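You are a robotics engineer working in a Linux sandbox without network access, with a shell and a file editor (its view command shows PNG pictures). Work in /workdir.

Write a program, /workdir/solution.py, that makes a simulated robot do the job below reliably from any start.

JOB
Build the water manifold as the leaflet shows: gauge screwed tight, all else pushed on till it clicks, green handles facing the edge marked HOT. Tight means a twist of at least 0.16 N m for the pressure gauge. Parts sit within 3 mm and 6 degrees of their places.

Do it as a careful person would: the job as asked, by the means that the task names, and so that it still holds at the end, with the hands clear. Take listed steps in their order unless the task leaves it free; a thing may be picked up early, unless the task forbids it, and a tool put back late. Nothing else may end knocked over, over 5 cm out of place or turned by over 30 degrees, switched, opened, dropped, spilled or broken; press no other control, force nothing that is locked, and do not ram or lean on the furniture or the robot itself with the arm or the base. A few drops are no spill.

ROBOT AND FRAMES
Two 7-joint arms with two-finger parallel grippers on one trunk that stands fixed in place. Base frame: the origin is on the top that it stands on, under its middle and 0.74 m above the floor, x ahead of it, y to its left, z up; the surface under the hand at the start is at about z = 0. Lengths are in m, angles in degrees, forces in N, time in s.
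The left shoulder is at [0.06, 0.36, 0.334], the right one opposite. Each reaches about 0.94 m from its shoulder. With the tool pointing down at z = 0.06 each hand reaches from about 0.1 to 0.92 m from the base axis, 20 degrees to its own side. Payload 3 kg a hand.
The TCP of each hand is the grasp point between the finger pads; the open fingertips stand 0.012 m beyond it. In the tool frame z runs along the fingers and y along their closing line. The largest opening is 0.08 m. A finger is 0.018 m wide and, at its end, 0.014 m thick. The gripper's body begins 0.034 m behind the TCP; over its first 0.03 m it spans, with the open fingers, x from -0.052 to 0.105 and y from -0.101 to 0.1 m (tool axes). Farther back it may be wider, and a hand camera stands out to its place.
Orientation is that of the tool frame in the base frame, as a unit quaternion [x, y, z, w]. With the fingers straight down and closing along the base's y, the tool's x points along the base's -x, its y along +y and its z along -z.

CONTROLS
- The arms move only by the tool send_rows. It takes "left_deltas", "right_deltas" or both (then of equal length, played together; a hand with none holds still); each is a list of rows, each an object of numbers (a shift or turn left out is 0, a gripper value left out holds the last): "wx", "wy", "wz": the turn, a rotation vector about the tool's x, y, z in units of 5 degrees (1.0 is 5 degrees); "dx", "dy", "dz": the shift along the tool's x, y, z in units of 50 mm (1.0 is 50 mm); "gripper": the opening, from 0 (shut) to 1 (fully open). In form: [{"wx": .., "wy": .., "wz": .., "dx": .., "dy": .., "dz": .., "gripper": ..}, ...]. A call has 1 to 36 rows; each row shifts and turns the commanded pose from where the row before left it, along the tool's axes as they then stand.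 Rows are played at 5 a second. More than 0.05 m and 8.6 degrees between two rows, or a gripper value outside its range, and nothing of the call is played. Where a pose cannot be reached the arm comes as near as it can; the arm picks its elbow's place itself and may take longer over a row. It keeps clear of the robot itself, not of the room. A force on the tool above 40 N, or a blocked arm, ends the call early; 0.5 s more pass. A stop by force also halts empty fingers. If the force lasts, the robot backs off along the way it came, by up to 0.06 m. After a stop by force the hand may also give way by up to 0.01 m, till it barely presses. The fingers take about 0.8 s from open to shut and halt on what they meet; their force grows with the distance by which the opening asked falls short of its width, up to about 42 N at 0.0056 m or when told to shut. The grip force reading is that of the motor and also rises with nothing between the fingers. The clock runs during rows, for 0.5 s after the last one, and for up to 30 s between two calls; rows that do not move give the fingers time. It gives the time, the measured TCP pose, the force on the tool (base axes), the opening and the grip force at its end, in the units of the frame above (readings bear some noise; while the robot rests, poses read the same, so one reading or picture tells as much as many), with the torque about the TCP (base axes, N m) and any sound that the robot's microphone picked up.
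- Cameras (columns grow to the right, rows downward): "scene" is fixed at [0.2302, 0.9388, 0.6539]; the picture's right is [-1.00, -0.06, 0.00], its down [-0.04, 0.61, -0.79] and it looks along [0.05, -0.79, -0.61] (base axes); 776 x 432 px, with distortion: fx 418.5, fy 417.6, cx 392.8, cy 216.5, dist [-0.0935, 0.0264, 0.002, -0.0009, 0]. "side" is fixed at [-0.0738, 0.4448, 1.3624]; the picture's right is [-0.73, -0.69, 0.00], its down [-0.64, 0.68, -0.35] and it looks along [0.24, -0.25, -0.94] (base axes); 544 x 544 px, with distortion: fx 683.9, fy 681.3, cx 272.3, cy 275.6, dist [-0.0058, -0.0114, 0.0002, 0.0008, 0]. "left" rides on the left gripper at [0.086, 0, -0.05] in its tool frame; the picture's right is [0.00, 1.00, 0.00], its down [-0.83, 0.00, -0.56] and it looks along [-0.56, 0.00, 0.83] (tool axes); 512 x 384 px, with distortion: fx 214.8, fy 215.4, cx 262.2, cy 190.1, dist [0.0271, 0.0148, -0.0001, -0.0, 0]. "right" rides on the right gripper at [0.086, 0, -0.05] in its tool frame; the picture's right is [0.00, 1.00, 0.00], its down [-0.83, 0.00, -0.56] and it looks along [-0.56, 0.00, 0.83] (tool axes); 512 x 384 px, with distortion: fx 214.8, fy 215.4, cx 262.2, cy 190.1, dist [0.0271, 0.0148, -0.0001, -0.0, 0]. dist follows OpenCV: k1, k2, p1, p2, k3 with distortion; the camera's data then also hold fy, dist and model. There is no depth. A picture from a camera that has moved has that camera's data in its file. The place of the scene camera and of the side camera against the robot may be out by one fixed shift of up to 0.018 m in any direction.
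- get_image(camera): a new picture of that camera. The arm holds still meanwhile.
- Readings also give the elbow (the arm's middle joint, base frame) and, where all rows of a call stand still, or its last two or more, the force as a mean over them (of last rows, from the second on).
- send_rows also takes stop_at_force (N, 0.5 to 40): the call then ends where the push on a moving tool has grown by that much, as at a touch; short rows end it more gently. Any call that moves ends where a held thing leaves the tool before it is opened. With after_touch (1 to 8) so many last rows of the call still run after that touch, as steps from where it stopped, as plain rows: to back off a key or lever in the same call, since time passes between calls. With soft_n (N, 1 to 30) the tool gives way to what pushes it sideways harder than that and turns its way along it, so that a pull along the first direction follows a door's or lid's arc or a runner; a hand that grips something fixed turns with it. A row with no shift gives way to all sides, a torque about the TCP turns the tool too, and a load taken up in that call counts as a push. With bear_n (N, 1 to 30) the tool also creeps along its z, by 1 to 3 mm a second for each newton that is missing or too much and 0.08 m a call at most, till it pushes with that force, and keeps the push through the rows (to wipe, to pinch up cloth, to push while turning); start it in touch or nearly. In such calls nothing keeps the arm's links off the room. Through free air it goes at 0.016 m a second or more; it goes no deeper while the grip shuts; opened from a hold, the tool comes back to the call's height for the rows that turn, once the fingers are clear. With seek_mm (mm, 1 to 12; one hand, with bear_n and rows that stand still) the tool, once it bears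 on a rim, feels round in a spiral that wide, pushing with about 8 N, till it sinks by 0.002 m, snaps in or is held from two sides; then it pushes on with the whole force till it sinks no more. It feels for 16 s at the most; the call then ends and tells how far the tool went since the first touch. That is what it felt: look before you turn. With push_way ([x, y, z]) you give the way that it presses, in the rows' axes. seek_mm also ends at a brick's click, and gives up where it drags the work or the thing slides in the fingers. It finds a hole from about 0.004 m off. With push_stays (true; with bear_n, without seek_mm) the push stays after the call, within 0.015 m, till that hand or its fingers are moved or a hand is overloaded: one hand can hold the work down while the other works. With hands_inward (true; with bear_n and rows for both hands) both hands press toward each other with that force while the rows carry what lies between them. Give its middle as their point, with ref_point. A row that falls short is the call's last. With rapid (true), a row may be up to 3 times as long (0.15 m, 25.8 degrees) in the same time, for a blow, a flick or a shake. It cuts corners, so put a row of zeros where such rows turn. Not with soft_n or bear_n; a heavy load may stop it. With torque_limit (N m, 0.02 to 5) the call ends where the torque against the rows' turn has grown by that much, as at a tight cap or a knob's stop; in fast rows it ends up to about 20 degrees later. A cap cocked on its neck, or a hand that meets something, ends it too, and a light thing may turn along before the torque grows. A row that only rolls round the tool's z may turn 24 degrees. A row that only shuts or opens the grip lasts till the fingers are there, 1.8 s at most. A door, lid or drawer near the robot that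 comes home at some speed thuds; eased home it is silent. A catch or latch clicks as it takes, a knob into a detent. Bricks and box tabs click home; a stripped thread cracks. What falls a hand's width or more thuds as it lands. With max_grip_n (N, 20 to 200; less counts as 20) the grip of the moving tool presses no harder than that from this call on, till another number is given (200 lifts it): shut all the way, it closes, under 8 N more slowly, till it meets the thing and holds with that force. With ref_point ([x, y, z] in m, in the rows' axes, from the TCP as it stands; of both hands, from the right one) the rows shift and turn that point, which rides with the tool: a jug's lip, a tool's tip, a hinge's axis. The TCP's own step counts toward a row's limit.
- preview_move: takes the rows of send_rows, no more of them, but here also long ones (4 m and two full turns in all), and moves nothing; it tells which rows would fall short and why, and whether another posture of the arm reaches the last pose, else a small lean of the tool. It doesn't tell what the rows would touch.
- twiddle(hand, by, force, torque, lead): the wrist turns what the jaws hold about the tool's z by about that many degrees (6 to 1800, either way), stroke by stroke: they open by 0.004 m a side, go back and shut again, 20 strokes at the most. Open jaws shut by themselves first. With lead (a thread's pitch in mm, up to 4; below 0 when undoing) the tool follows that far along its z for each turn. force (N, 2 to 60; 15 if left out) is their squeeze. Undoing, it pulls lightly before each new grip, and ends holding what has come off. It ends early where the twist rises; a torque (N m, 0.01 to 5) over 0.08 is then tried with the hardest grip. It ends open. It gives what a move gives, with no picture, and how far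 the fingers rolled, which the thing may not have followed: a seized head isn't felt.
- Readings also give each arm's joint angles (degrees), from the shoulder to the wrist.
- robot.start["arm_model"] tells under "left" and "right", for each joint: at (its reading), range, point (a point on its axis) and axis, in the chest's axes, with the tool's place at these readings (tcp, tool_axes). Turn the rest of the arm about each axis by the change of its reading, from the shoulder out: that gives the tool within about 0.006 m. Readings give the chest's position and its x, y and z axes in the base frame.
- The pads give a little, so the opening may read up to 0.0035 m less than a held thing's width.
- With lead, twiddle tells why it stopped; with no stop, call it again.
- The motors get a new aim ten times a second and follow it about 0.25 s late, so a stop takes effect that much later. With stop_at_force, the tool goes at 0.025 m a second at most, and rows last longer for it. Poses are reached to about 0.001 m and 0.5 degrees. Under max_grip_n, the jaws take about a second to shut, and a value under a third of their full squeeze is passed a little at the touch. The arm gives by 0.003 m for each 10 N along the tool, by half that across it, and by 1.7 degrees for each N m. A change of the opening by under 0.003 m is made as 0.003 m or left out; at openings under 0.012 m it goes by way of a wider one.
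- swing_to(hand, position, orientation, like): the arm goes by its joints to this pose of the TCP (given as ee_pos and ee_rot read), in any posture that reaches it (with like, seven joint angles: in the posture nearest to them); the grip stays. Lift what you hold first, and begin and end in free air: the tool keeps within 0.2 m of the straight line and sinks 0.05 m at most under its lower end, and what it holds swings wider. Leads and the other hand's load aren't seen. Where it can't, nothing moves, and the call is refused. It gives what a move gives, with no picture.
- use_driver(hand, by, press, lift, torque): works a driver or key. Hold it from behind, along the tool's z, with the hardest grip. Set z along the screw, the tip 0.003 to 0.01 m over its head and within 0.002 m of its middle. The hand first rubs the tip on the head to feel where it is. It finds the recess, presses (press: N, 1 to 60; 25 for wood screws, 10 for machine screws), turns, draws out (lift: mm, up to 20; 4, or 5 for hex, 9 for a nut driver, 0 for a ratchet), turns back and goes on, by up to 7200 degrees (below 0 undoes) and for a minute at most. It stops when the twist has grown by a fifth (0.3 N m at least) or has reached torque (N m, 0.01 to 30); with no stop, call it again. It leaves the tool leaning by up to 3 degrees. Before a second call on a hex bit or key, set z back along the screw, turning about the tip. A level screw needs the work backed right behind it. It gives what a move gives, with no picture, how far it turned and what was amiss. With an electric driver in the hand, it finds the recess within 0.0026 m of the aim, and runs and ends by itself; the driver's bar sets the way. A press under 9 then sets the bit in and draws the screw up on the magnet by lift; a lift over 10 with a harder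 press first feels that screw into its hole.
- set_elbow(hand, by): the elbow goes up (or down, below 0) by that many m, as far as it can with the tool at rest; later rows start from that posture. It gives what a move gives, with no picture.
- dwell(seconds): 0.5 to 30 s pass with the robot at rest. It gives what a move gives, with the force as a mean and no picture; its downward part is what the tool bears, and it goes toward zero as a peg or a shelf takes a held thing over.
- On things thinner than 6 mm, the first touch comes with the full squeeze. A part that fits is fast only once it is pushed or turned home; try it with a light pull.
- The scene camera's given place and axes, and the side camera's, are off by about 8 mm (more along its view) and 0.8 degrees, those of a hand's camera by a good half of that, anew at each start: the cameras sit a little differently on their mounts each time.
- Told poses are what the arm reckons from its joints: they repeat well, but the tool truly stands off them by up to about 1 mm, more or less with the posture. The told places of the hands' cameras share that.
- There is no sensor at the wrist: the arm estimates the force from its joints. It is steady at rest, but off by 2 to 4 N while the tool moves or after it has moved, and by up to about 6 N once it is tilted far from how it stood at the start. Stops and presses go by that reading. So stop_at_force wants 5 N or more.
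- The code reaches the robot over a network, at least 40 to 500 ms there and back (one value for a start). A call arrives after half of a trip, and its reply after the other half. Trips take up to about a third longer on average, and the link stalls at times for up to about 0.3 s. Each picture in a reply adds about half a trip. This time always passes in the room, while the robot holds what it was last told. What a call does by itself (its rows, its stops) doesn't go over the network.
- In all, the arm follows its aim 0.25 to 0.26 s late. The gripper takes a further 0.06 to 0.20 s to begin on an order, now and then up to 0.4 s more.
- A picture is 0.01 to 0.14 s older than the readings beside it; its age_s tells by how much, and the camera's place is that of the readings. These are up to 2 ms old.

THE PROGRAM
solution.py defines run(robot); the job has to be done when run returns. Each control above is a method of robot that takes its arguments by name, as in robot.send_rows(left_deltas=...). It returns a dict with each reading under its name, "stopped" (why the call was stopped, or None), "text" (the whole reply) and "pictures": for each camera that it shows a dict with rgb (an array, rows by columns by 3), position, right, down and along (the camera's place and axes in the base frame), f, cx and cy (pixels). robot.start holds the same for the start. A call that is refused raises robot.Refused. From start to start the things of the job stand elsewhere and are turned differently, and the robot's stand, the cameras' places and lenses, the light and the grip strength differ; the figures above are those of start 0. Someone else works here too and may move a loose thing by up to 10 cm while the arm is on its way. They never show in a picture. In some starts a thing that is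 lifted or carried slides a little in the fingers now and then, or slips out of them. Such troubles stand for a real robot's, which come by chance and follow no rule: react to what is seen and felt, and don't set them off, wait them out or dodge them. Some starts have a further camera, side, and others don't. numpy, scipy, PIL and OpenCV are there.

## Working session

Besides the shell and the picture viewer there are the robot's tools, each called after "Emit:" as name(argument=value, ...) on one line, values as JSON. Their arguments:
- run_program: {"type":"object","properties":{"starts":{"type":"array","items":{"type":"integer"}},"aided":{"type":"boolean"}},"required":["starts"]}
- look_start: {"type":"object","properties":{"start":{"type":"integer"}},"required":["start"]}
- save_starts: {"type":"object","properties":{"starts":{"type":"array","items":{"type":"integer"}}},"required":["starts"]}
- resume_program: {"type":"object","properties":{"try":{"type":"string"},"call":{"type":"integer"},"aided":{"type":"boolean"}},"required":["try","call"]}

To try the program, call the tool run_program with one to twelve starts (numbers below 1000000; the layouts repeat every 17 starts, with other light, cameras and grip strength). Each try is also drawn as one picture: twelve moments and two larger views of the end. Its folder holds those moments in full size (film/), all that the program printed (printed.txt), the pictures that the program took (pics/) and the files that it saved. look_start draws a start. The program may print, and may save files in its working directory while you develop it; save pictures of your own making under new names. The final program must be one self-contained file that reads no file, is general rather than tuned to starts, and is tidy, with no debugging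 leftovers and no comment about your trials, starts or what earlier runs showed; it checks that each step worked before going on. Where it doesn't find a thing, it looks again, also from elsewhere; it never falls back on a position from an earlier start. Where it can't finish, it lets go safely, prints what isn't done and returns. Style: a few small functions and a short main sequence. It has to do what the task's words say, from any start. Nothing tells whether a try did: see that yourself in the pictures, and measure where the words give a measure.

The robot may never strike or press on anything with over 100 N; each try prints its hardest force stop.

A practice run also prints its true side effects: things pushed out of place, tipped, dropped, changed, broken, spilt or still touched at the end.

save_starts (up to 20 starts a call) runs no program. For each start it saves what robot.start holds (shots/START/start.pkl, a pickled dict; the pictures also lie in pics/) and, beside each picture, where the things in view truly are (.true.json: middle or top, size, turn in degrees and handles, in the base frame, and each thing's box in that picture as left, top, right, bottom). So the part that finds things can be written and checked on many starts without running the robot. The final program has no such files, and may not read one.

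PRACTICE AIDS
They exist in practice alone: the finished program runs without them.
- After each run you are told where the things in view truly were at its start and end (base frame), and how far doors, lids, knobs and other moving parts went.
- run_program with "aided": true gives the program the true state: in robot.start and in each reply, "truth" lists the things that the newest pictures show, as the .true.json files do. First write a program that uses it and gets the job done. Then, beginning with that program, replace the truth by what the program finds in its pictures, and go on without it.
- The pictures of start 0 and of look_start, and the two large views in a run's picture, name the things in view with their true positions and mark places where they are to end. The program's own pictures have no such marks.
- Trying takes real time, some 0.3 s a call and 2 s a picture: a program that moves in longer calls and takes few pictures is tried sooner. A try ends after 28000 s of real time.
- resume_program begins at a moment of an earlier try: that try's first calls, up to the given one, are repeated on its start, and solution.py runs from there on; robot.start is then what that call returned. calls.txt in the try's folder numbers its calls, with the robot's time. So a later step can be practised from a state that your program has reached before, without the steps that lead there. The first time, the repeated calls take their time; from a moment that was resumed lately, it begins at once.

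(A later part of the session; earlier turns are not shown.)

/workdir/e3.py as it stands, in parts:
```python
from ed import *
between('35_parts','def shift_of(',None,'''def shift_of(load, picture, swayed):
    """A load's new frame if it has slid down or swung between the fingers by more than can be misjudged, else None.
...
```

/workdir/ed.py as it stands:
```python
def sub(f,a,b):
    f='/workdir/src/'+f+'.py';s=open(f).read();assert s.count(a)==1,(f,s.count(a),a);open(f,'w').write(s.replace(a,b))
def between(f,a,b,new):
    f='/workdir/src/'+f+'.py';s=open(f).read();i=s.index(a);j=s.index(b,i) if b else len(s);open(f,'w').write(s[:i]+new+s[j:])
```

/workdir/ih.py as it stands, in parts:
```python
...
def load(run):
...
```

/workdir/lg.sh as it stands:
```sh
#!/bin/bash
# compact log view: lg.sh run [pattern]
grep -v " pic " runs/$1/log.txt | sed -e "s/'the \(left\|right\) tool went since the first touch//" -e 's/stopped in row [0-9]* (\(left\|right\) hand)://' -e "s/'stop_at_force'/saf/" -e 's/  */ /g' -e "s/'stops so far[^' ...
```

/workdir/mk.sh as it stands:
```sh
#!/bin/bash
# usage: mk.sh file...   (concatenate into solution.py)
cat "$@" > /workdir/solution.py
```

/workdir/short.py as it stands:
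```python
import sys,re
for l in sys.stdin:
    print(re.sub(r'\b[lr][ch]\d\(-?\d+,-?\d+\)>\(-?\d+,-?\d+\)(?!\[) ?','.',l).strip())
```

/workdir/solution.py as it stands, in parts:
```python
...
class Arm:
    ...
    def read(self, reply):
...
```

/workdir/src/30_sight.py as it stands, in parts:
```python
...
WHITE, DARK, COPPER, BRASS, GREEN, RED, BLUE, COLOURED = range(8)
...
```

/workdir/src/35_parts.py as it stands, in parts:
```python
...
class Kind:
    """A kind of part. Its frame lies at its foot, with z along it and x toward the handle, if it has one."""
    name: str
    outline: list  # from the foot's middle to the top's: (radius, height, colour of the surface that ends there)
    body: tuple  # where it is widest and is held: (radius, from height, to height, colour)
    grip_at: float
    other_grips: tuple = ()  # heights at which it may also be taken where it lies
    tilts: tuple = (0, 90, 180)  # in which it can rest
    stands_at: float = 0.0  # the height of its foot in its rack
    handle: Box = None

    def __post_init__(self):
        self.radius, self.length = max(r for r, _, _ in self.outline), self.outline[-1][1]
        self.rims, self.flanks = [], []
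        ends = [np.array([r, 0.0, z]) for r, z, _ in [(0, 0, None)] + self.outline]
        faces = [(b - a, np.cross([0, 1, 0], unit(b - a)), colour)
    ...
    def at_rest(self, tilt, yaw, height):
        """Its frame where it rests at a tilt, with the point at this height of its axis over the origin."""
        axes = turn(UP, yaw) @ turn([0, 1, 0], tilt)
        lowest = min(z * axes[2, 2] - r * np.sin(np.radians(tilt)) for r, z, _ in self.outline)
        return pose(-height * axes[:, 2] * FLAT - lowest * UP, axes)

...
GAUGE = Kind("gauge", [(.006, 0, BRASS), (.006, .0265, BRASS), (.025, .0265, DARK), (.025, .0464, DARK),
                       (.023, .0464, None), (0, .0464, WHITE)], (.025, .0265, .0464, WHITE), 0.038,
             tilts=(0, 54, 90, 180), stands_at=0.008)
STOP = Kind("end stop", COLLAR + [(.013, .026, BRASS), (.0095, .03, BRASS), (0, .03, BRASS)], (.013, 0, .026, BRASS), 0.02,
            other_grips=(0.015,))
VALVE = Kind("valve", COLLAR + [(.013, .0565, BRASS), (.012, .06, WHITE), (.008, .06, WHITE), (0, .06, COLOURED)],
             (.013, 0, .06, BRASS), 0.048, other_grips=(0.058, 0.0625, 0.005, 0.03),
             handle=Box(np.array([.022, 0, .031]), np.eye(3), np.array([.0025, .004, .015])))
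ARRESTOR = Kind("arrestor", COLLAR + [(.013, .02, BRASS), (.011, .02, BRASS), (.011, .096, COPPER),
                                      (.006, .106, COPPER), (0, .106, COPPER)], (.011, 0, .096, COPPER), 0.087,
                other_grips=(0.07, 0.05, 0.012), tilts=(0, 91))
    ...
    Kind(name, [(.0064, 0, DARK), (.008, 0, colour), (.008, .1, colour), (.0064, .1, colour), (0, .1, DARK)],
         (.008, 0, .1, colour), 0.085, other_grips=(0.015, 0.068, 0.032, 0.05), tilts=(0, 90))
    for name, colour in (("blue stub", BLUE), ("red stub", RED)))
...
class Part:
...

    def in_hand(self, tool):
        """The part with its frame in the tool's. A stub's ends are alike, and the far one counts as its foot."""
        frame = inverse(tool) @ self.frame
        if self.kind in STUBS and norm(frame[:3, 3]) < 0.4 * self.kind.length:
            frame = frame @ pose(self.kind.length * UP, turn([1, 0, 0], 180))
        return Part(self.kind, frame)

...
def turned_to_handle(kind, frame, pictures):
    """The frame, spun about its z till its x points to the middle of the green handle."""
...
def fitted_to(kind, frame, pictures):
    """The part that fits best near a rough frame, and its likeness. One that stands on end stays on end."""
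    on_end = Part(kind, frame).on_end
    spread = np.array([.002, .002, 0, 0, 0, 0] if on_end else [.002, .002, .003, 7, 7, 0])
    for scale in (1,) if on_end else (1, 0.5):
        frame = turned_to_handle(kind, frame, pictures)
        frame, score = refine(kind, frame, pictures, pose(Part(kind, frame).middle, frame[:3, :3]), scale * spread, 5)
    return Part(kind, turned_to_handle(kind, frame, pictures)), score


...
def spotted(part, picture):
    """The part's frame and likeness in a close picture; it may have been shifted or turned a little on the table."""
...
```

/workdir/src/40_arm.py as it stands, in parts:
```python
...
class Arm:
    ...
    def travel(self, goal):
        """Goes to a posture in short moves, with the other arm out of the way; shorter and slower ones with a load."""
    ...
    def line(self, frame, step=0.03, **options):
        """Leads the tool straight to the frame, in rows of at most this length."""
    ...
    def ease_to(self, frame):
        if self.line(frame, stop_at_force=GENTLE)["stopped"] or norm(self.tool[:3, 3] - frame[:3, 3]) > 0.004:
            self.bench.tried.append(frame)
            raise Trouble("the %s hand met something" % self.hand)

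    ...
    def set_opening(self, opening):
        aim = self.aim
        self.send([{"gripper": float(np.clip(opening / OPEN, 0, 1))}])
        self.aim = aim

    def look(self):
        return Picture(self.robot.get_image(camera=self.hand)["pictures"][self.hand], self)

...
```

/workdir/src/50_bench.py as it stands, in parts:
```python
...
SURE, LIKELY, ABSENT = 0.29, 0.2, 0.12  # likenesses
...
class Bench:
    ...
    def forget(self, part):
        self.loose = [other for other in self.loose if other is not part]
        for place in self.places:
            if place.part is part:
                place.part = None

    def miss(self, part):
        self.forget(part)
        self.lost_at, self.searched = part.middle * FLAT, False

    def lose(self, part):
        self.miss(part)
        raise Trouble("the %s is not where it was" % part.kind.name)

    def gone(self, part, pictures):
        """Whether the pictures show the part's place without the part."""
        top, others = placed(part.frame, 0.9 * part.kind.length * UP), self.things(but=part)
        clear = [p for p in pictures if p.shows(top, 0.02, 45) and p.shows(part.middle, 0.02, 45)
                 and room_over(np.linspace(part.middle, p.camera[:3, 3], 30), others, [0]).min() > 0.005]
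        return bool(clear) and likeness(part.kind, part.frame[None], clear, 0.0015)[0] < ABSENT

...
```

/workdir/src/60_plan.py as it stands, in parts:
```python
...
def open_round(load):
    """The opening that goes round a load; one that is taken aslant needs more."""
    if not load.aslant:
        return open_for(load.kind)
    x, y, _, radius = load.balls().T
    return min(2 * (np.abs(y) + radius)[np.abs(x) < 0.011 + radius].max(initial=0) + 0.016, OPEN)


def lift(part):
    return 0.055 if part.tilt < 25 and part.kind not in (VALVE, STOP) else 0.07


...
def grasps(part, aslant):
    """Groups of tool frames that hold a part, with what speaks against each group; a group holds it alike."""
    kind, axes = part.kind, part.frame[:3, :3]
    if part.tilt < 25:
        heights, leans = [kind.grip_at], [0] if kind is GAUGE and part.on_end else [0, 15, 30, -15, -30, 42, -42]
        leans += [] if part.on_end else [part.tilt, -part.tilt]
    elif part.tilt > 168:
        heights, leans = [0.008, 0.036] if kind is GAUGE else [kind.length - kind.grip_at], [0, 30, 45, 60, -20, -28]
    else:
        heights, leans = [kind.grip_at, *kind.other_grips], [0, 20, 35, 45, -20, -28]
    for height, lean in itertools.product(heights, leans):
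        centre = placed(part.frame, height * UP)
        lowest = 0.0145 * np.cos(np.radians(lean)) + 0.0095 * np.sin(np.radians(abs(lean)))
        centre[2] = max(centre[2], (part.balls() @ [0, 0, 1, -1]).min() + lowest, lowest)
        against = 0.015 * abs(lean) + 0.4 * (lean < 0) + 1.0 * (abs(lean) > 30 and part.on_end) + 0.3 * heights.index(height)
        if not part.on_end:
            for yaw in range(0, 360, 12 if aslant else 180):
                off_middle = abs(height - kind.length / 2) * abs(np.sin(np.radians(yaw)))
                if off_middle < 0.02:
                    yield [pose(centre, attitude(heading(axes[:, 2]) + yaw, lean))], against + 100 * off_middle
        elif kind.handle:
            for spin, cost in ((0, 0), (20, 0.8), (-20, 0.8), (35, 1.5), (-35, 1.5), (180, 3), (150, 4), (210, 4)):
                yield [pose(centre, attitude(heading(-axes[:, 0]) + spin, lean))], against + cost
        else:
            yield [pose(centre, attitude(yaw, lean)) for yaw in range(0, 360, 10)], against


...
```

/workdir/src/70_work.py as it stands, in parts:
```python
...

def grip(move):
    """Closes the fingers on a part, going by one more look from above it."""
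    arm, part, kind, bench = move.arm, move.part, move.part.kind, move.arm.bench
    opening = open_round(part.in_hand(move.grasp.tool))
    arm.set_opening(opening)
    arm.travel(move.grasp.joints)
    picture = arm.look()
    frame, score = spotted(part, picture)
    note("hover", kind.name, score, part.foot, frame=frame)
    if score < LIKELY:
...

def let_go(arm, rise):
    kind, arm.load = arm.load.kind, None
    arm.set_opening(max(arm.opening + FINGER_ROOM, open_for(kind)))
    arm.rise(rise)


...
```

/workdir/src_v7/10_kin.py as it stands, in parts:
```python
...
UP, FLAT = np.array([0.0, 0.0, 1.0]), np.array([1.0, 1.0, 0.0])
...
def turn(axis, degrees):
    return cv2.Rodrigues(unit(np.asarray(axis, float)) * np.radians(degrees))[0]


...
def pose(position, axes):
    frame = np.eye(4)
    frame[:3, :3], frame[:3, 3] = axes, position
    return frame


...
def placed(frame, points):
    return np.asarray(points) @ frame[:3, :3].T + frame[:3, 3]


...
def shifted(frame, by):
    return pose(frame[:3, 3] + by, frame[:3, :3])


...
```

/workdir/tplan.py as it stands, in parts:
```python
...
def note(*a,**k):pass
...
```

```bash
cd /workdir && cat > e5.py <<'EOF'
from ed import *
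between('70_work','def grip(move):','def let_go','''def approach(move):
    """Brings the open hand above the part."""
    move.arm.set_opening(open_round(move.part.in_hand(move.grasp.tool)))
    move.arm.travel(move.grasp.joints)


def grip(move, frame):
    """Goes down and closes the fingers on the part, which is now known to be at this frame."""
    arm, part, opening = move.arm, move.part, move.arm.opening
    tool, part.frame = frame @ inverse(part.frame) @ move.grasp.tool, frame
    arm.line(shifted(tool, lift(part) * UP))
    try:
        arm.ease_to(tool)
    except Trouble:
        if part in arm.bench.loose:
            arm.bench.miss(part)
        raise
    arm.set_opening(0)
    if not (2 * part.kind.body[0] - 0.005 if part.tilt < 25 else 0.008) < arm.opening < opening - 0.009:
        arm.set_opening(opening)
        arm.bench.lose(part)
    arm.bench.forget(part)
    arm.load = part.in_hand(arm.tool)
    if not arm.load.aslant:
        arm.load.frame[1, 3] = 0  # the fingers centre it


def pick(move):
    """Lifts a loose part, going by one more look from above it."""
    arm, part, bench = move.arm, move.part, move.arm.bench
    approach(move)
    picture = arm.look()
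    frame, score = spotted(part, picture)
    note("hover", part.kind.name, score, part.foot, frame=frame)
    if score < LIKELY:
        bench.lose(part)
    for other in bench.loose:
        if other is not part and bench.gone(other, [picture]):
            bench.lose(other)
    for hole in bench.holes:
        if part.on_end and norm(hole.foot - frame[:3, 3]) < 0.006:
            hole.frame = frame
    grip(move, frame)
    arm.ease_to(shifted(arm.aim, lift(part) * UP))


''')
sub('70_work','''    grip(move)
    if place.kind.handle:''','''    approach(move)
    grip(move, pose(place.frame(arm.board)[:3, 3], place.part.frame[:3, :3]))
    if place.kind.handle:''')
sub('35_parts','''    def in_hand(self, tool):''','''    def settled(self):
        """The part as it would rest on the table, if it nearly does so."""
        axis, height = self.frame[:3, 2], np.mean(self.kind.body[1:3])
        for tilt in self.kind.tilts:
            middle = placed(self.kind.at_rest(tilt, 0, height), height * UP) + self.middle * FLAT
            if 0.1 < abs(tilt - self.tilt) < 12 and norm(middle - self.middle) < 0.003:
                axes = turn(np.cross(UP, axis), tilt - self.tilt) @ self.frame[:3, :3]
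                return Part(self.kind, pose(middle - height * axes[:, 2], axes))
        return self

    def in_hand(self, tool):''')
sub('35_parts','return Part(kind, turned_to_handle(kind, frame, pictures)), score','return Part(kind, turned_to_handle(kind, frame, pictures)).settled(), score')
sub('35_parts','''    grip_at: float
    other_grips: tuple = ()  # heights at which it may also be taken where it lies
''','''    grips: tuple  # heights at which it is taken, the securest first
    other_grips: tuple = ()  # heights at which it may also be taken where it lies
''')
sub('35_parts','(.025, .0265, .0464, WHITE), 0.038,','(.025, .0265, .0464, WHITE), (0.038,),')
sub('35_parts','''(.013, 0, .026, BRASS), 0.02,
            other_grips=(0.015,))''','''(.013, 0, .026, BRASS),
            (0.016, 0.02))''')
sub('35_parts','(.013, 0, .06, BRASS), 0.048, other_grips=(0.058, 0.0625, 0.005, 0.03),','(.013, 0, .06, BRASS), (0.04, 0.048), other_grips=(0.058, 0.0625, 0.005, 0.03),')
sub('35_parts','(.011, 0, .096, COPPER), 0.087,','(.011, 0, .096, COPPER), (0.087,),')
sub('35_parts','(.008, 0, .1, colour), 0.085,','(.008, 0, .1, colour), (0.085,),')
sub('60_plan','heights, leans = [kind.grip_at], [0] if','heights, leans = kind.grips, [0] if')
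sub('60_plan','[kind.length - kind.grip_at]','[kind.length - kind.grips[-1]]')
sub('60_plan','[kind.grip_at, *kind.other_grips]','kind.grips[::-1] + kind.other_grips')
EOF
python e5.py; grep -n "grip_at" src/*.py *.py | cut -c1-80 | head; (timeout 570 python tplan.py 4 0 5 7 10 2 | python short.py > p1.txt &) ; timeout 570 python tplan.py 4 11 13 14 15 9 | python short.py > p2.txt; sleep 5; cat p1.txt p2.txt | cut -c1-400
```

```text
e10.py:112:        heights, leans = [kind.grip_at], [0] if kind is GAUGE and par
e10.py:115:        heights, leans = [0.008, 0.036] if kind is GAUGE else [kind.l
e10.py:117:        heights, leans = [kind.grip_at, *kind.other_grips], [0, 20, 3
e10.py:136:sub('35_parts','''    grip_at: float
e10.py:137:''','''    grip_at: float
e5.py:65:sub('35_parts','''    grip_at: float
e5.py:77:sub('60_plan','heights, leans = [kind.grip_at], [0] if','heights, leans
e5.py:78:sub('60_plan','[kind.length - kind.grip_at]','[kind.length - kind.grips
e5.py:79:sub('60_plan','[kind.grip_at, *kind.other_grips]','kind.grips[::-1] + k
ih.py:34:    if k is GAUGE:return level(tcp-k.grip_at*UP),0
0 86 ..lh6(120,-15)>(1,-15)[3.1,2.6] STICK l red stub(30, 30) [167. 455.] >105(15,45)t15f-0.0c4.5 [159. 484.] lh3(-110,-15)>(2,-15)[4.1,4.6] ......
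5 66 ...STICK l red stub(30, 42) [166. 399.] >90(0,60)t18f-0.0c10.4 >75(-15,60)t18f-0.0c6.2 [174. 458.] lh6(-110,-15)>(-1,-15)[4.4,3.2] ......
7 94 ..lh6(120,-15)>(3,-15)[2.9,2.6] STICK l red stub(30, 42) [201. 446.] >0(45,45)t3f0.0c3.5 [231. 446.] lh3(70,15)>(-10,15)[4.6,4.5] ......
10 109 ..lh6(110,-15)>(0,-15)[3.1,2.7] STICK l red stub(30, 30) [160. 440.] >75(-15,60)t30f-0.0c6.9 [168. 469.] lh3(-100,-15)>(15,-15)[3.9,4.5] ......
2 13 ...lh6(80,15)>(-15,15)[4.3,2.8] ......
11 83 ...STICK l red stub(30, 42) [193. 449.] >-15(30,45)t3f0.0c3.6 [222. 441.] lh6(80,15)>(-29,15)[4.7,2.5] ......
13 90 ..lh6(-70,0)>(-5,0)[3.6,2.5] STICK l red stub(30, 30) [160. 459.] >105(15,45)t15f-0.0c4.4 [152. 488.] lh3(-110,-15)>(14,-15)[4.1,4.5] ......
14 100 ..lh6(70,0)>(-18,0)[4.1,2.4] STICK l blue stub(50, 15) [145. 455.] >15(105,45)t30f-0.0c8.7 [174. 463.] lh3(-100,-15)>(18,-15)[4.0,4.6] ......
15 97 ...STICK l red stub(30, 30) [170. 349.] >60(-60,60)t30f-0.2c9.7 >105(15,45)t15f-0.0c9.6 >105(15,45)t15f-0.0c10.5 >75(15,45)t15f0.1c8.0 [177. 462.] lh6(-100,-15)>(0,-15)[4.1,3.2] ......
9 18 ...lh6(70,15)>(-26,15)[4.4,2.7] ......
```

```bash
cd /workdir && ./mk.sh src/[0-9]*.py && cp -r src src_v8 && python -c "import ast;ast.parse(open('solution.py').read())"
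```

```text
(no output)
```

Emit:
run_program(starts=[75,79,13,87], aided=true)

```text
start 75: the program ran to its end; ended at 1177 s after 651 calls; force stops 0; side effects: none; picture: runs/032_start75/film.png
truly, at the start (base frame, m): copper hammer arrestor middle [0.235, -0.195, 0.053], turned -98.0 degrees; green-handled valve middle [0.096, 0.025, 0.03], turned -71.0 degrees; red pipe stub middle [0.23, 0.58, 0.05], turned -90.0 degrees; brass end stop middle [0.201, 0.446, 0.015], turned -130.0 degrees; green-handled valve middle [0.109, -0.105, 0.03], turned -117.0 degrees; red pipe stub middle [0.285, 0.53, 0.05], turned -90.0 degrees; green-handled valve middle [0.193, -0.052, 0.03], turned -121.0 degrees; red pipe stub middle [0.34, 0.58, 0.05], turned -90.0 degrees; brass end stop middle [0.26, 0.455, 0.015], turned -63.0 degrees; copper hammer arrestor middle [0.3, -0.195, 0.053], turned -98.0 degrees; green-handled valve middle [0.291, -0.059, 0.03], turned -77.0 degrees; blue pipe stub middle [0.23, 0.53, 0.05], turned -90.0 degrees; green-handled valve middle [0.392, -0.059, 0.03], turned -89.0 degrees; blue pipe stub middle [0.285, 0.58, 0.05], turned -90.0 degrees; green-handled valve middle [0.282, -0.12, 0.03], turned -68.0 degrees; blue pipe stub middle [0.34, 0.53, 0.05], turned -90.0 degrees
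truly, at the end (base frame, m): copper hammer arrestor middle [0.267, 0.335, 0.113], turned -113.0 degrees; green-handled valve middle [0.262, 0.277, 0.09], turned -91.0 degrees; red pipe stub middle [0.268, 0.102, 0.15], turned -135.0 degrees; brass end stop middle [0.267, 0.219, 0.075], turned 130.0 degrees; green-handled valve middle [0.358, 0.277, 0.09], turned -91.0 degrees; red pipe stub middle [0.268, 0.16, 0.15], turned -120.0 degrees; green-handled valve middle [0.358, 0.219, 0.09], turned -88.0 degrees; red pipe stub middle [0.268, 0.276, 0.15], turned -110.0 degrees; brass end stop middle [0.267, 0.045, 0.075], turned 177.0 degrees; copper hammer arrestor middle [0.363, 0.335, 0.113], turned -98.0 degrees; green-handled valve middle [0.262, 0.103, 0.09], turned -89.0 degrees; blue pipe stub middle [0.364, 0.161, 0.15], turned -136.0 degrees; green-handled valve middle [0.358, 0.161, 0.09], turned -89.0 degrees; blue pipe stub middle [0.364, 0.218, 0.15], turned -151.0 degrees; green-handled valve middle [0.261, 0.161, 0.09], turned -89.0 degrees; blue pipe stub middle [0.364, 0.276, 0.15], turned -151.0 degrees
Not done: nothing

start 79: the program ran to its end; ended at 1403 s after 844 calls; force stops 0; side effects: none; picture: runs/032_start79/film.png
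truly, at the start (base frame, m): copper hammer arrestor middle [0.235, -0.195, 0.053], turned -98.0 degrees; green-handled valve middle [0.092, 0.02, 0.03], turned -95.0 degrees; red pipe stub middle [0.23, 0.58, 0.05], turned -90.0 degrees; brass end stop middle [0.193, 0.449, 0.015], turned -86.0 degrees; green-handled valve middle [0.187, -0.053, 0.03], turned -96.0 degrees; red pipe stub middle [0.285, 0.53, 0.05], turned -90.0 degrees; green-handled valve middle [0.286, -0.044, 0.03], turned -88.0 degrees; red pipe stub middle [0.34, 0.58, 0.05], turned -90.0 degrees; brass end stop middle [0.422, 0.427, 0.015], turned -97.0 degrees; copper hammer arrestor middle [0.3, -0.195, 0.053], turned -98.0 degrees; green-handled valve middle [0.242, -0.108, 0.03], turned -116.0 degrees; blue pipe stub middle [0.23, 0.53, 0.05], turned -90.0 degrees; green-handled valve middle [0.411, -0.067, 0.03], turned -56.0 degrees; blue pipe stub middle [0.285, 0.58, 0.05], turned -90.0 degrees; green-handled valve middle [0.316, -0.115, 0.03], turned -73.0 degrees; blue pipe stub middle [0.34, 0.53, 0.05], turned -90.0 degrees
truly, at the end (base frame, m): copper hammer arrestor middle [0.267, 0.335, 0.113], turned -113.0 degrees; green-handled valve middle [0.261, 0.161, 0.09], turned -90.0 degrees; red pipe stub middle [0.268, 0.103, 0.15], turned -135.0 degrees; brass end stop middle [0.267, 0.045, 0.075], turned 163.0 degrees; green-handled valve middle [0.357, 0.277, 0.09], turned -90.0 degrees; red pipe stub middle [0.268, 0.161, 0.15], turned -120.0 degrees; green-handled valve middle [0.261, 0.277, 0.09], turned -89.0 degrees; red pipe stub middle [0.267, 0.277, 0.15], turned -110.0 degrees; brass end stop middle [0.363, 0.103, 0.075], turned -114.0 degrees; copper hammer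 arrestor middle [0.363, 0.335, 0.113], turned -99.0 degrees; green-handled valve middle [0.261, 0.103, 0.09], turned -90.0 degrees; blue pipe stub middle [0.364, 0.161, 0.15], turned -150.0 degrees; green-handled valve middle [0.358, 0.219, 0.09], turned -90.0 degrees; blue pipe stub middle [0.364, 0.218, 0.15], turned -150.0 degrees; green-handled valve middle [0.358, 0.161, 0.09], turned -91.0 degrees; blue pipe stub middle [0.363, 0.277, 0.15], turned -157.0 degrees
Setback: the end stop is not where it was
Setback: the valve slipped out of the left hand
Setback: the valve on hot port 5 does not go on
Not done: nothing

start 13: the program ran to its end; ended at 1099 s after 654 calls; force stops 0; side effects: none; picture: runs/032_start13/film.png
truly, at the start (base frame, m): copper hammer arrestor middle [0.235, -0.195, 0.053], turned -98.0 degrees; green-handled valve middle [0.144, -0.025, 0.03], turned -121.0 degrees; red pipe stub middle [0.23, 0.58, 0.05], turned -90.0 degrees; brass end stop middle [0.16, 0.459, 0.015], turned -124.0 degrees; green-handled valve middle [0.093, -0.085, 0.03], turned -89.0 degrees; red pipe stub middle [0.285, 0.53, 0.05], turned -90.0 degrees; green-handled valve middle [0.306, -0.055, 0.03], turned -69.0 degrees; red pipe stub middle [0.34, 0.58, 0.05], turned -90.0 degrees; brass end stop middle [0.284, 0.469, 0.015], turned -65.0 degrees; copper hammer arrestor middle [0.3, -0.195, 0.053], turned -98.0 degrees; green-handled valve middle [0.217, -0.066, 0.03], turned -116.0 degrees; blue pipe stub middle [0.23, 0.53, 0.05], turned -90.0 degrees; green-handled valve middle [0.477, 0.044, 0.03], turned -105.0 degrees; blue pipe stub middle [0.285, 0.58, 0.05], turned -90.0 degrees; green-handled valve middle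 [0.399, -0.096, 0.03], turned -99.0 degrees; blue pipe stub middle [0.34, 0.53, 0.05], turned -90.0 degrees
truly, at the end (base frame, m): copper hammer arrestor middle [0.267, 0.335, 0.113], turned -113.0 degrees; green-handled valve middle [0.261, 0.161, 0.09], turned -90.0 degrees; red pipe stub middle [0.268, 0.103, 0.15], turned -135.0 degrees; brass end stop middle [0.267, 0.219, 0.075], turned 3.0 degrees; green-handled valve middle [0.261, 0.103, 0.09], turned -90.0 degrees; red pipe stub middle [0.268, 0.161, 0.15], turned -120.0 degrees; green-handled valve middle [0.358, 0.219, 0.09], turned -91.0 degrees; red pipe stub middle [0.268, 0.277, 0.15], turned -131.0 degrees; brass end stop middle [0.267, 0.045, 0.075], turned 10.0 degrees; copper hammer arrestor middle [0.363, 0.335, 0.113], turned -98.0 degrees; green-handled valve middle [0.262, 0.277, 0.09], turned -91.0 degrees; blue pipe stub middle [0.364, 0.161, 0.15], turned -136.0 degrees; green-handled valve middle [0.358, 0.277, 0.09], turned -93.0 degrees; blue pipe stub middle [0.364, 0.219, 0.15], turned -151.0 degrees; green-handled valve middle [0.357, 0.161, 0.09], turned -93.0 degrees; blue pipe stub middle [0.364, 0.277, 0.15], turned -150.0 degrees
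Not done: nothing

start 87: the program ran to its end; ended at 1006 s after 630 calls; force stops 0; side effects: none; picture: runs/032_start87/film.png
truly, at the start (base frame, m): copper hammer arrestor middle [0.235, -0.195, 0.053], turned -98.0 degrees; green-handled valve middle [0.088, 0.075, 0.03], turned -95.0 degrees; red pipe stub middle [0.23, 0.58, 0.05], turned -90.0 degrees; brass end stop middle [0.23, 0.439, 0.015], turned -130.0 degrees; green-handled valve middle [0.161, -0.044, 0.03], turned -71.0 degrees; red pipe stub middle [0.285, 0.53, 0.05], turned -90.0 degrees; green-handled valve middle [0.292, -0.049, 0.03], turned -71.0 degrees; red pipe stub middle [0.34, 0.58, 0.05], turned -90.0 degrees; brass end stop middle [0.31, 0.465, 0.015], turned -97.0 degrees; copper hammer arrestor middle [0.3, -0.195, 0.053], turned -98.0 degrees; green-handled valve middle [0.298, -0.12, 0.03], turned -89.0 degrees; blue pipe stub middle [0.23, 0.53, 0.05], turned -90.0 degrees; green-handled valve middle [0.385, -0.059, 0.03], turned -91.0 degrees; blue pipe stub middle [0.285, 0.58, 0.05], turned -90.0 degrees; green-handled valve middle [0.383, -0.114, 0.03], turned -99.0 degrees; blue pipe stub middle [0.34, 0.53, 0.05], turned -90.0 degrees
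truly, at the end (base frame, m): copper hammer arrestor middle [0.267, 0.335, 0.113], turned -113.0 degrees; green-handled valve middle [0.261, 0.277, 0.09], turned -89.0 degrees; red pipe stub middle [0.267, 0.103, 0.15], turned -135.0 degrees; brass end stop middle [0.267, 0.045, 0.075], turned 140.0 degrees; green-handled valve middle [0.357, 0.277, 0.09], turned -90.0 degrees; red pipe stub middle [0.268, 0.16, 0.15], turned -120.0 degrees; green-handled valve middle [0.261, 0.161, 0.09], turned -91.0 degrees; red pipe stub middle [0.268, 0.277, 0.15], turned -120.0 degrees; brass end stop middle [0.267, 0.219, 0.075], turned 8.0 degrees; copper hammer arrestor middle [0.363, 0.335, 0.113], turned -113.0 degrees; green-handled valve middle [0.261, 0.103, 0.09], turned -90.0 degrees; blue pipe stub middle [0.363, 0.161, 0.15], turned -135.0 degrees; green-handled valve middle [0.357, 0.161, 0.09], turned -91.0 degrees; blue pipe stub middle [0.364, 0.219, 0.15], turned -151.0 degrees; green-handled valve middle [0.358, 0.219, 0.09], turned -93.0 degrees; blue pipe stub middle [0.364, 0.277, 0.15], turned -151.0 degrees
Not done: nothing
```

```bash
cd /workdir; for r in 75 13 87; do echo == $r; ./lg.sh 032_start$r 'SLID|TROUBLE|correct|pushed False|passed its limit|cpu|pop' 130; done; ./lg.sh 032_start79 . 170 | grep -E "^##|left the|passed|heard: [tp]" | grep -vE "shift|TREE|OFF|frames|REF|pushed True|handle" | awk '/rough/{if($(NF-4)<0.3)next} {print}' | sed -n '/TROUBLE the end stop/,/fit .* arrestor/p' | grep -vE "hover valve 0.[3-9]|load valve TRUE" | head -60
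```

```text
== 75
## correct left valve on cold port 3
## correct right valve on hot port 2
cpu 160
== 13
## correct right valve on cold port 3
## load valve SLID TRUE [-1.5 -0.1 -0.1] -3 tilt 0
## correct left valve on hot port 4
cpu 176
== 87
## load valve SLID TRUE [-1.5 0.7 0.2] -1 tilt 0
## load valve SLID TRUE [-0.6 0.9 -0. ] -8 tilt 0
## correct right valve on hot port 2
## load valve SLID TRUE [-0.8 -1.1 0.3] 4 tilt 0
## correct right valve on hot port 5
cpu 78
## TROUBLE the end stop is not where it was 
## rough end stop 0.342 [0.486 0.449 0.013] 0.0
## found end stop 0.291 mid [485.6 449. 13. ] axis [0. 0. 1.] x [1. 0. 0.]
## found end stop 0.237 mid [483.4 448. 13. ] axis [0.58 0.82 0. ] x [-0. 0. -1.]
## found end stop 0.235 mid [485.2 450.2 13.1] axis [ 0.36 -0.91 0.22] x [ 0.1 -0.2 -0.98]
## found end stop 0.231 mid [484.4 447.4 13. ] axis [0.79 0.61 0. ] x [ 0.02 -0.02 -1. ]
## odd []
## hover end stop 0.414 [0.486 0.449 0. ] | est [485.6 448.8 0. ] 90.0 true end stop [486. 449. 15.] -99.0 0
## fit left end stop on cold port 5
## load end stop TRUE [0.7 0.9 0.2] tilt 0
## hover end stop 0.425 [0.318 0.439 0. ] | est [317.7 440.5 0. ] 90.0
## fit right end stop on hot port 3
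## load end stop 
## stick left red stub
## hover red stub 0.35 [0.34 0.58 0. ] | est [339.7 579.1 0. ] 90.0 true ipe stub [340. 580. 50.] -90.0 0
## load red stub TRUE [1. 0.8 0.1] tilt 3
## followed [0.222 0.441 0. ] 0.404 | est [224.2 440.8 0. ] 90.0 true end stop [225. 441. 15.] -93.0 0
## load red stub TRUE [1.9 0.3 0.1] tilt 0
## put down [0.34 0.579 0. ] 0.279
## followed [0.34 0.579 0. ] 0.37 | est [341.3 579.9 0. ] 90.0 true ipe stub [341. 581. 50.] -80.0 0
## hover end stop 0.392 [0.224 0.441 0. ] | est [224.9 440.7 0. ] 90.0 true end stop [225. 441. 15.] -93.0 0
## fit left end stop on hot port 6
## load end stop TRUE [ 0.6 -0.5 -0. ] tilt 0
264 send l {saf: 12} t570 [193.1 -53.4 85.7] F [ 0.8 -2.2 -0.7] w 0.0 19.4 [' the held thing left the tool']
## TROUBLE the valve slipped out of the left hand 
## found valve 0.415 mid [193.3 -54.3 30. ] axis [0. 0. 1.] x [-1. 0.1 0. ]
## found valve 0.118 mid [190.3 -54.9 30. ] axis [ 0. -0. -1.] x [-0.99 0.14 -0. ]
## found valve 0.087 mid [222.9 -95.6 78.2] axis [ 0.52 -0.82 -0.23] x [ 0.21 0.39 -0.9 ]
## found valve 0.082 mid [198.6 -57.5 13. ] axis [1. 0. 0.] x [ 0. -0.02 -1. ]
## odd []
## fit left valve on cold port 2
## correct left valve on cold port 2
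## fit right valve on cold port 3
## load valve SLID TRUE [ 0.7 0.9 -21.5] -1 tilt 0
## fit right valve on cold port 4
## fit right valve on hot port 2
## fit right valve on hot port 4
## load valve SLID TRUE [-0.6 -0.4 -0. ] 7 tilt 1
## correct right valve on hot port 4
## fit left valve on hot port 5
## load valve SLID TRUE [ -1.2 2.1 -27.3] -1 tilt 4
## pushed False [ 2.148 -1.399 19. ]
## pushed False [-0.452 0.201 19.4 ]
## pushed False [ 5.748 -3.899 18.4 ]
## pushed False [ 3.448 0.501 19.7 ]
## pushed False [ 0.048 -3.499 20. ]
## pushed False [-2.352 1.901 19.6 ]
## pushed False [ 7.348 -4.899 20. ]
## TROUBLE the valve on hot port 5 does not go on 
## put down [ 0.465 -0.09 0. ] 0.034
## followed [ 0.465 -0.09 0. ] 0.417 | est [456.9 -78.6 0. ] 265.7 true ed valve [451. -78. 30.] -95.0 0
## fit right valve on hot port 5
## load valve SLID TRUE [ 2.3 1.2 -12.8] -2 tilt 0
## pushed False [0.882 0.749 5.6 ]
## correct left valve on hot port 5
## hover arrestor 0.425 [ 0.3 -0.194 0. ] | est [ 299.3 -196. 0. ] 90.0 true arrestor [ 300. -195. 53.] -98.0 0
## fit left arrestor on cold port 1
```

Emit:
run_program(starts=[90,91,92,93], aided=true)

```text
start 90: the program ran to its end; ended at 1343 s after 765 calls; force stops 0; side effects: none; picture: runs/033_start90/film.png
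truly, at the start (base frame, m): copper hammer arrestor middle [0.235, -0.195, 0.053], turned -98.0 degrees; green-handled valve middle [0.113, -0.026, 0.03], turned -91.0 degrees; red pipe stub middle [0.23, 0.58, 0.05], turned -90.0 degrees; brass end stop middle [0.166, 0.399, 0.015], turned -109.0 degrees; green-handled valve middle [0.152, -0.094, 0.03], turned -103.0 degrees; red pipe stub middle [0.285, 0.53, 0.05], turned -90.0 degrees; green-handled valve middle [0.272, -0.063, 0.03], turned -81.0 degrees; red pipe stub middle [0.34, 0.58, 0.05], turned -90.0 degrees; brass end stop middle [0.295, 0.461, 0.015], turned -45.0 degrees; copper hammer arrestor middle [0.3, -0.195, 0.053], turned -98.0 degrees; green-handled valve middle [0.269, -0.131, 0.03], turned -95.0 degrees; blue pipe stub middle [0.23, 0.53, 0.05], turned -90.0 degrees; green-handled valve middle [0.383, -0.062, 0.03], turned -102.0 degrees; blue pipe stub middle [0.285, 0.58, 0.05], turned -90.0 degrees; green-handled valve middle [0.444, -0.121, 0.03], turned -94.0 degrees; blue pipe stub middle [0.34, 0.53, 0.05], turned -90.0 degrees
truly, at the end (base frame, m): copper hammer arrestor middle [0.267, 0.335, 0.113], turned -114.0 degrees; green-handled valve middle [0.261, 0.277, 0.09], turned -90.0 degrees; red pipe stub middle [0.268, 0.103, 0.15], turned -135.0 degrees; brass end stop middle [0.267, 0.045, 0.075], turned -179.0 degrees; green-handled valve middle [0.261, 0.161, 0.09], turned -89.0 degrees; red pipe stub middle [0.267, 0.161, 0.15], turned -120.0 degrees; green-handled valve middle [0.357, 0.219, 0.09], turned -90.0 degrees; red pipe stub middle [0.268, 0.277, 0.15], turned -111.0 degrees; brass end stop middle [0.267, 0.219, 0.075], turned 75.0 degrees; copper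 hammer arrestor middle [0.363, 0.335, 0.113], turned -99.0 degrees; green-handled valve middle [0.261, 0.103, 0.09], turned -90.0 degrees; blue pipe stub middle [0.363, 0.161, 0.15], turned -135.0 degrees; green-handled valve middle [0.357, 0.161, 0.09], turned -91.0 degrees; blue pipe stub middle [0.363, 0.219, 0.15], turned -151.0 degrees; green-handled valve middle [0.358, 0.277, 0.09], turned -92.0 degrees; blue pipe stub middle [0.364, 0.277, 0.15], turned -151.0 degrees
Not done: nothing

start 91: the program ran to its end; ended at 1299 s after 652 calls; force stops 0; side effects: none; picture: runs/033_start91/film.png
truly, at the start (base frame, m): copper hammer arrestor middle [0.235, -0.195, 0.053], turned -98.0 degrees; green-handled valve middle [0.099, 0.022, 0.03], turned -129.0 degrees; red pipe stub middle [0.23, 0.58, 0.05], turned -90.0 degrees; brass end stop middle [0.207, 0.459, 0.015], turned -119.0 degrees; green-handled valve middle [0.156, -0.124, 0.03], turned -117.0 degrees; red pipe stub middle [0.285, 0.53, 0.05], turned -90.0 degrees; green-handled valve middle [0.262, -0.048, 0.03], turned -77.0 degrees; red pipe stub middle [0.34, 0.58, 0.05], turned -90.0 degrees; brass end stop middle [0.261, 0.468, 0.015], turned -101.0 degrees; copper hammer arrestor middle [0.3, -0.195, 0.053], turned -98.0 degrees; green-handled valve middle [0.248, -0.135, 0.03], turned -100.0 degrees; blue pipe stub middle [0.23, 0.53, 0.05], turned -90.0 degrees; green-handled valve middle [0.347, -0.063, 0.03], turned -70.0 degrees; blue pipe stub middle [0.285, 0.58, 0.05], turned -90.0 degrees; green-handled valve middle [0.437, -0.086, 0.03], turned -69.0 degrees; blue pipe stub middle [0.34, 0.53, 0.05], turned -90.0 degrees
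truly, at the end (base frame, m): copper hammer arrestor middle [0.267, 0.335, 0.113], turned -113.0 degrees; green-handled valve middle [0.262, 0.277, 0.09], turned -89.0 degrees; red pipe stub middle [0.268, 0.103, 0.15], turned -135.0 degrees; brass end stop middle [0.267, 0.219, 0.075], turned -14.0 degrees; green-handled valve middle [0.261, 0.161, 0.09], turned -92.0 degrees; red pipe stub middle [0.267, 0.161, 0.15], turned -120.0 degrees; green-handled valve middle [0.358, 0.161, 0.09], turned -91.0 degrees; red pipe stub middle [0.268, 0.277, 0.15], turned -110.0 degrees; brass end stop middle [0.267, 0.045, 0.075], turned 170.0 degrees; copper hammer arrestor middle [0.363, 0.335, 0.113], turned -99.0 degrees; green-handled valve middle [0.261, 0.103, 0.09], turned -89.0 degrees; blue pipe stub middle [0.364, 0.161, 0.15], turned -136.0 degrees; green-handled valve middle [0.358, 0.219, 0.09], turned -92.0 degrees; blue pipe stub middle [0.364, 0.219, 0.15], turned -150.0 degrees; green-handled valve middle [0.358, 0.277, 0.09], turned -90.0 degrees; blue pipe stub middle [0.364, 0.277, 0.15], turned -150.0 degrees
Not done: nothing

start 92: the program ran to its end; ended at 1110 s after 669 calls; force stops 0; side effects: none; picture: runs/033_start92/film.png
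truly, at the start (base frame, m): copper hammer arrestor middle [0.235, -0.195, 0.053], turned -98.0 degrees; green-handled valve middle [0.096, 0.025, 0.03], turned -71.0 degrees; red pipe stub middle [0.23, 0.58, 0.05], turned -90.0 degrees; brass end stop middle [0.201, 0.446, 0.015], turned -130.0 degrees; green-handled valve middle [0.109, -0.105, 0.03], turned -117.0 degrees; red pipe stub middle [0.285, 0.53, 0.05], turned -90.0 degrees; green-handled valve middle [0.193, -0.052, 0.03], turned -121.0 degrees; red pipe stub middle [0.34, 0.58, 0.05], turned -90.0 degrees; brass end stop middle [0.26, 0.455, 0.015], turned -63.0 degrees; copper hammer arrestor middle [0.3, -0.195, 0.053], turned -98.0 degrees; green-handled valve middle [0.291, -0.059, 0.03], turned -77.0 degrees; blue pipe stub middle [0.23, 0.53, 0.05], turned -90.0 degrees; green-handled valve middle [0.392, -0.059, 0.03], turned -89.0 degrees; blue pipe stub middle [0.285, 0.58, 0.05], turned -90.0 degrees; green-handled valve middle [0.282, -0.12, 0.03], turned -68.0 degrees; blue pipe stub middle [0.34, 0.53, 0.05], turned -90.0 degrees
truly, at the end (base frame, m): copper hammer arrestor middle [0.267, 0.335, 0.113], turned -113.0 degrees; green-handled valve middle [0.261, 0.277, 0.09], turned -90.0 degrees; red pipe stub middle [0.268, 0.103, 0.15], turned -135.0 degrees; brass end stop middle [0.267, 0.219, 0.075], turned 146.0 degrees; green-handled valve middle [0.358, 0.277, 0.09], turned -92.0 degrees; red pipe stub middle [0.268, 0.161, 0.15], turned -120.0 degrees; green-handled valve middle [0.358, 0.219, 0.09], turned -88.0 degrees; red pipe stub middle [0.267, 0.277, 0.15], turned -110.0 degrees; brass end stop middle [0.267, 0.045, 0.075], turned 177.0 degrees; copper hammer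 arrestor middle [0.363, 0.335, 0.113], turned -98.0 degrees; green-handled valve middle [0.261, 0.103, 0.09], turned -90.0 degrees; blue pipe stub middle [0.364, 0.161, 0.15], turned -135.0 degrees; green-handled valve middle [0.357, 0.161, 0.09], turned -91.0 degrees; blue pipe stub middle [0.364, 0.219, 0.15], turned -150.0 degrees; green-handled valve middle [0.262, 0.161, 0.09], turned -87.0 degrees; blue pipe stub middle [0.364, 0.277, 0.15], turned -135.0 degrees
Not done: nothing

start 93: the program ran to its end; ended at 1283 s after 773 calls; force stops 0; side effects: none; picture: runs/033_start93/film.png
truly, at the start (base frame, m): copper hammer arrestor middle [0.235, -0.195, 0.053], turned -98.0 degrees; green-handled valve middle [0.091, 0.036, 0.03], turned -101.0 degrees; red pipe stub middle [0.23, 0.58, 0.05], turned -90.0 degrees; brass end stop middle [0.212, 0.462, 0.015], turned -95.0 degrees; green-handled valve middle [0.136, -0.058, 0.03], turned -55.0 degrees; red pipe stub middle [0.285, 0.53, 0.05], turned -90.0 degrees; green-handled valve middle [0.199, -0.082, 0.03], turned -88.0 degrees; red pipe stub middle [0.34, 0.58, 0.05], turned -90.0 degrees; brass end stop middle [0.267, 0.451, 0.015], turned -90.0 degrees; copper hammer arrestor middle [0.3, -0.195, 0.053], turned -98.0 degrees; green-handled valve middle [0.289, -0.123, 0.03], turned -71.0 degrees; blue pipe stub middle [0.23, 0.53, 0.05], turned -90.0 degrees; green-handled valve middle [0.47, -0.07, 0.03], turned -88.0 degrees; blue pipe stub middle [0.285, 0.58, 0.05], turned -90.0 degrees; green-handled valve middle [0.39, -0.116, 0.03], turned -66.0 degrees; blue pipe stub middle [0.34, 0.53, 0.05], turned -90.0 degrees
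truly, at the end (base frame, m): copper hammer arrestor middle [0.267, 0.335, 0.113], turned -113.0 degrees; green-handled valve middle [0.261, 0.161, 0.09], turned -93.0 degrees; red pipe stub middle [0.267, 0.103, 0.15], turned -135.0 degrees; brass end stop middle [0.267, 0.219, 0.075], turned -45.0 degrees; green-handled valve middle [0.261, 0.277, 0.09], turned -90.0 degrees; red pipe stub middle [0.268, 0.161, 0.15], turned -120.0 degrees; green-handled valve middle [0.358, 0.219, 0.09], turned -91.0 degrees; red pipe stub middle [0.267, 0.276, 0.15], turned -139.0 degrees; brass end stop middle [0.267, 0.045, 0.075], turned 151.0 degrees; copper hammer arrestor middle [0.363, 0.335, 0.113], turned -98.0 degrees; green-handled valve middle [0.357, 0.161, 0.09], turned -90.0 degrees; blue pipe stub middle [0.363, 0.161, 0.15], turned -135.0 degrees; green-handled valve middle [0.261, 0.103, 0.09], turned -91.0 degrees; blue pipe stub middle [0.364, 0.219, 0.15], turned -150.0 degrees; green-handled valve middle [0.358, 0.277, 0.09], turned -92.0 degrees; blue pipe stub middle [0.364, 0.277, 0.15], turned -150.0 degrees
Not done: nothing
```

```bash
cd /workdir; cat runs/03*/log.txt | grep -oE "heard: [a-z, ]+" | sort | uniq -c; cat runs/03*/log.txt | grep "^TW" | cut -c1-110 | sort | uniq -c; ./lg.sh 033_start93 'twid|bear_n' 330; for r in 90 91 92 93; do echo == $r; ./lg.sh 033_start$r 'TROUBLE|correct|pushed False|passed its limit|cpu|pop|stick' 130 | tr '\n' ';'; done
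```

```text
      4 heard: pop
    261 heard: snap
      2 heard: thud
      1 heard: thud, thud
     16 TW None ['stopped', 'text', 'time_s', 'chest position', 'chest axes', 'fingers rolled', 'strokes', 'truth', 'p
     16 TW the twist at the wrist rose to the torque asked for ['stopped', 'text', 'time_s', 'chest position', 'chest 
69 send l {'bear_n': 8, 'seek_mm': 4} t116 [363. 44.8 111. ] F [ 0.2 -0.3 0.5] w 0.0492 30.8 [: [0.0, 0.0, 0.0]', ' it sank and bears again, or is held from two sides']
70 twid l {'by': 720, 'lead': 1.4, 'torque': 0.28} t160 [363. 44.9 107.7] F [-1.3 -1. -0.3] w 0.0741 0.1 ['fingers rolled: 720.0', 'strokes: 5']
71 twid l {'by': 1080, 'lead': 1.4, 'torque': 0.28} t223 [363.2 44.8 104.7] F [-1.6 -0.3 1. ] w 0.0738 0.0 ['fingers rolled: 695.0', 'strokes: 7', 'stopped: the twist at the wrist rose to the torque asked for']
== 90
## stick left red stub;## correct left valve on hot port 4;## correct right valve on hot port 5;cpu 168;== 91
## stick left red stub;## correct right valve on hot port 2;cpu 179;== 92
## stick left red stub;## correct left valve on cold port 3;## correct left valve on cold port 3;## correct right valve on hot port 2;cpu 148;== 93
## stick left red stub;## correct right valve on hot port 2;## stick left red stub;## pushed False [ 0.816 -0.643 17.8 ];cpu 224;
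```

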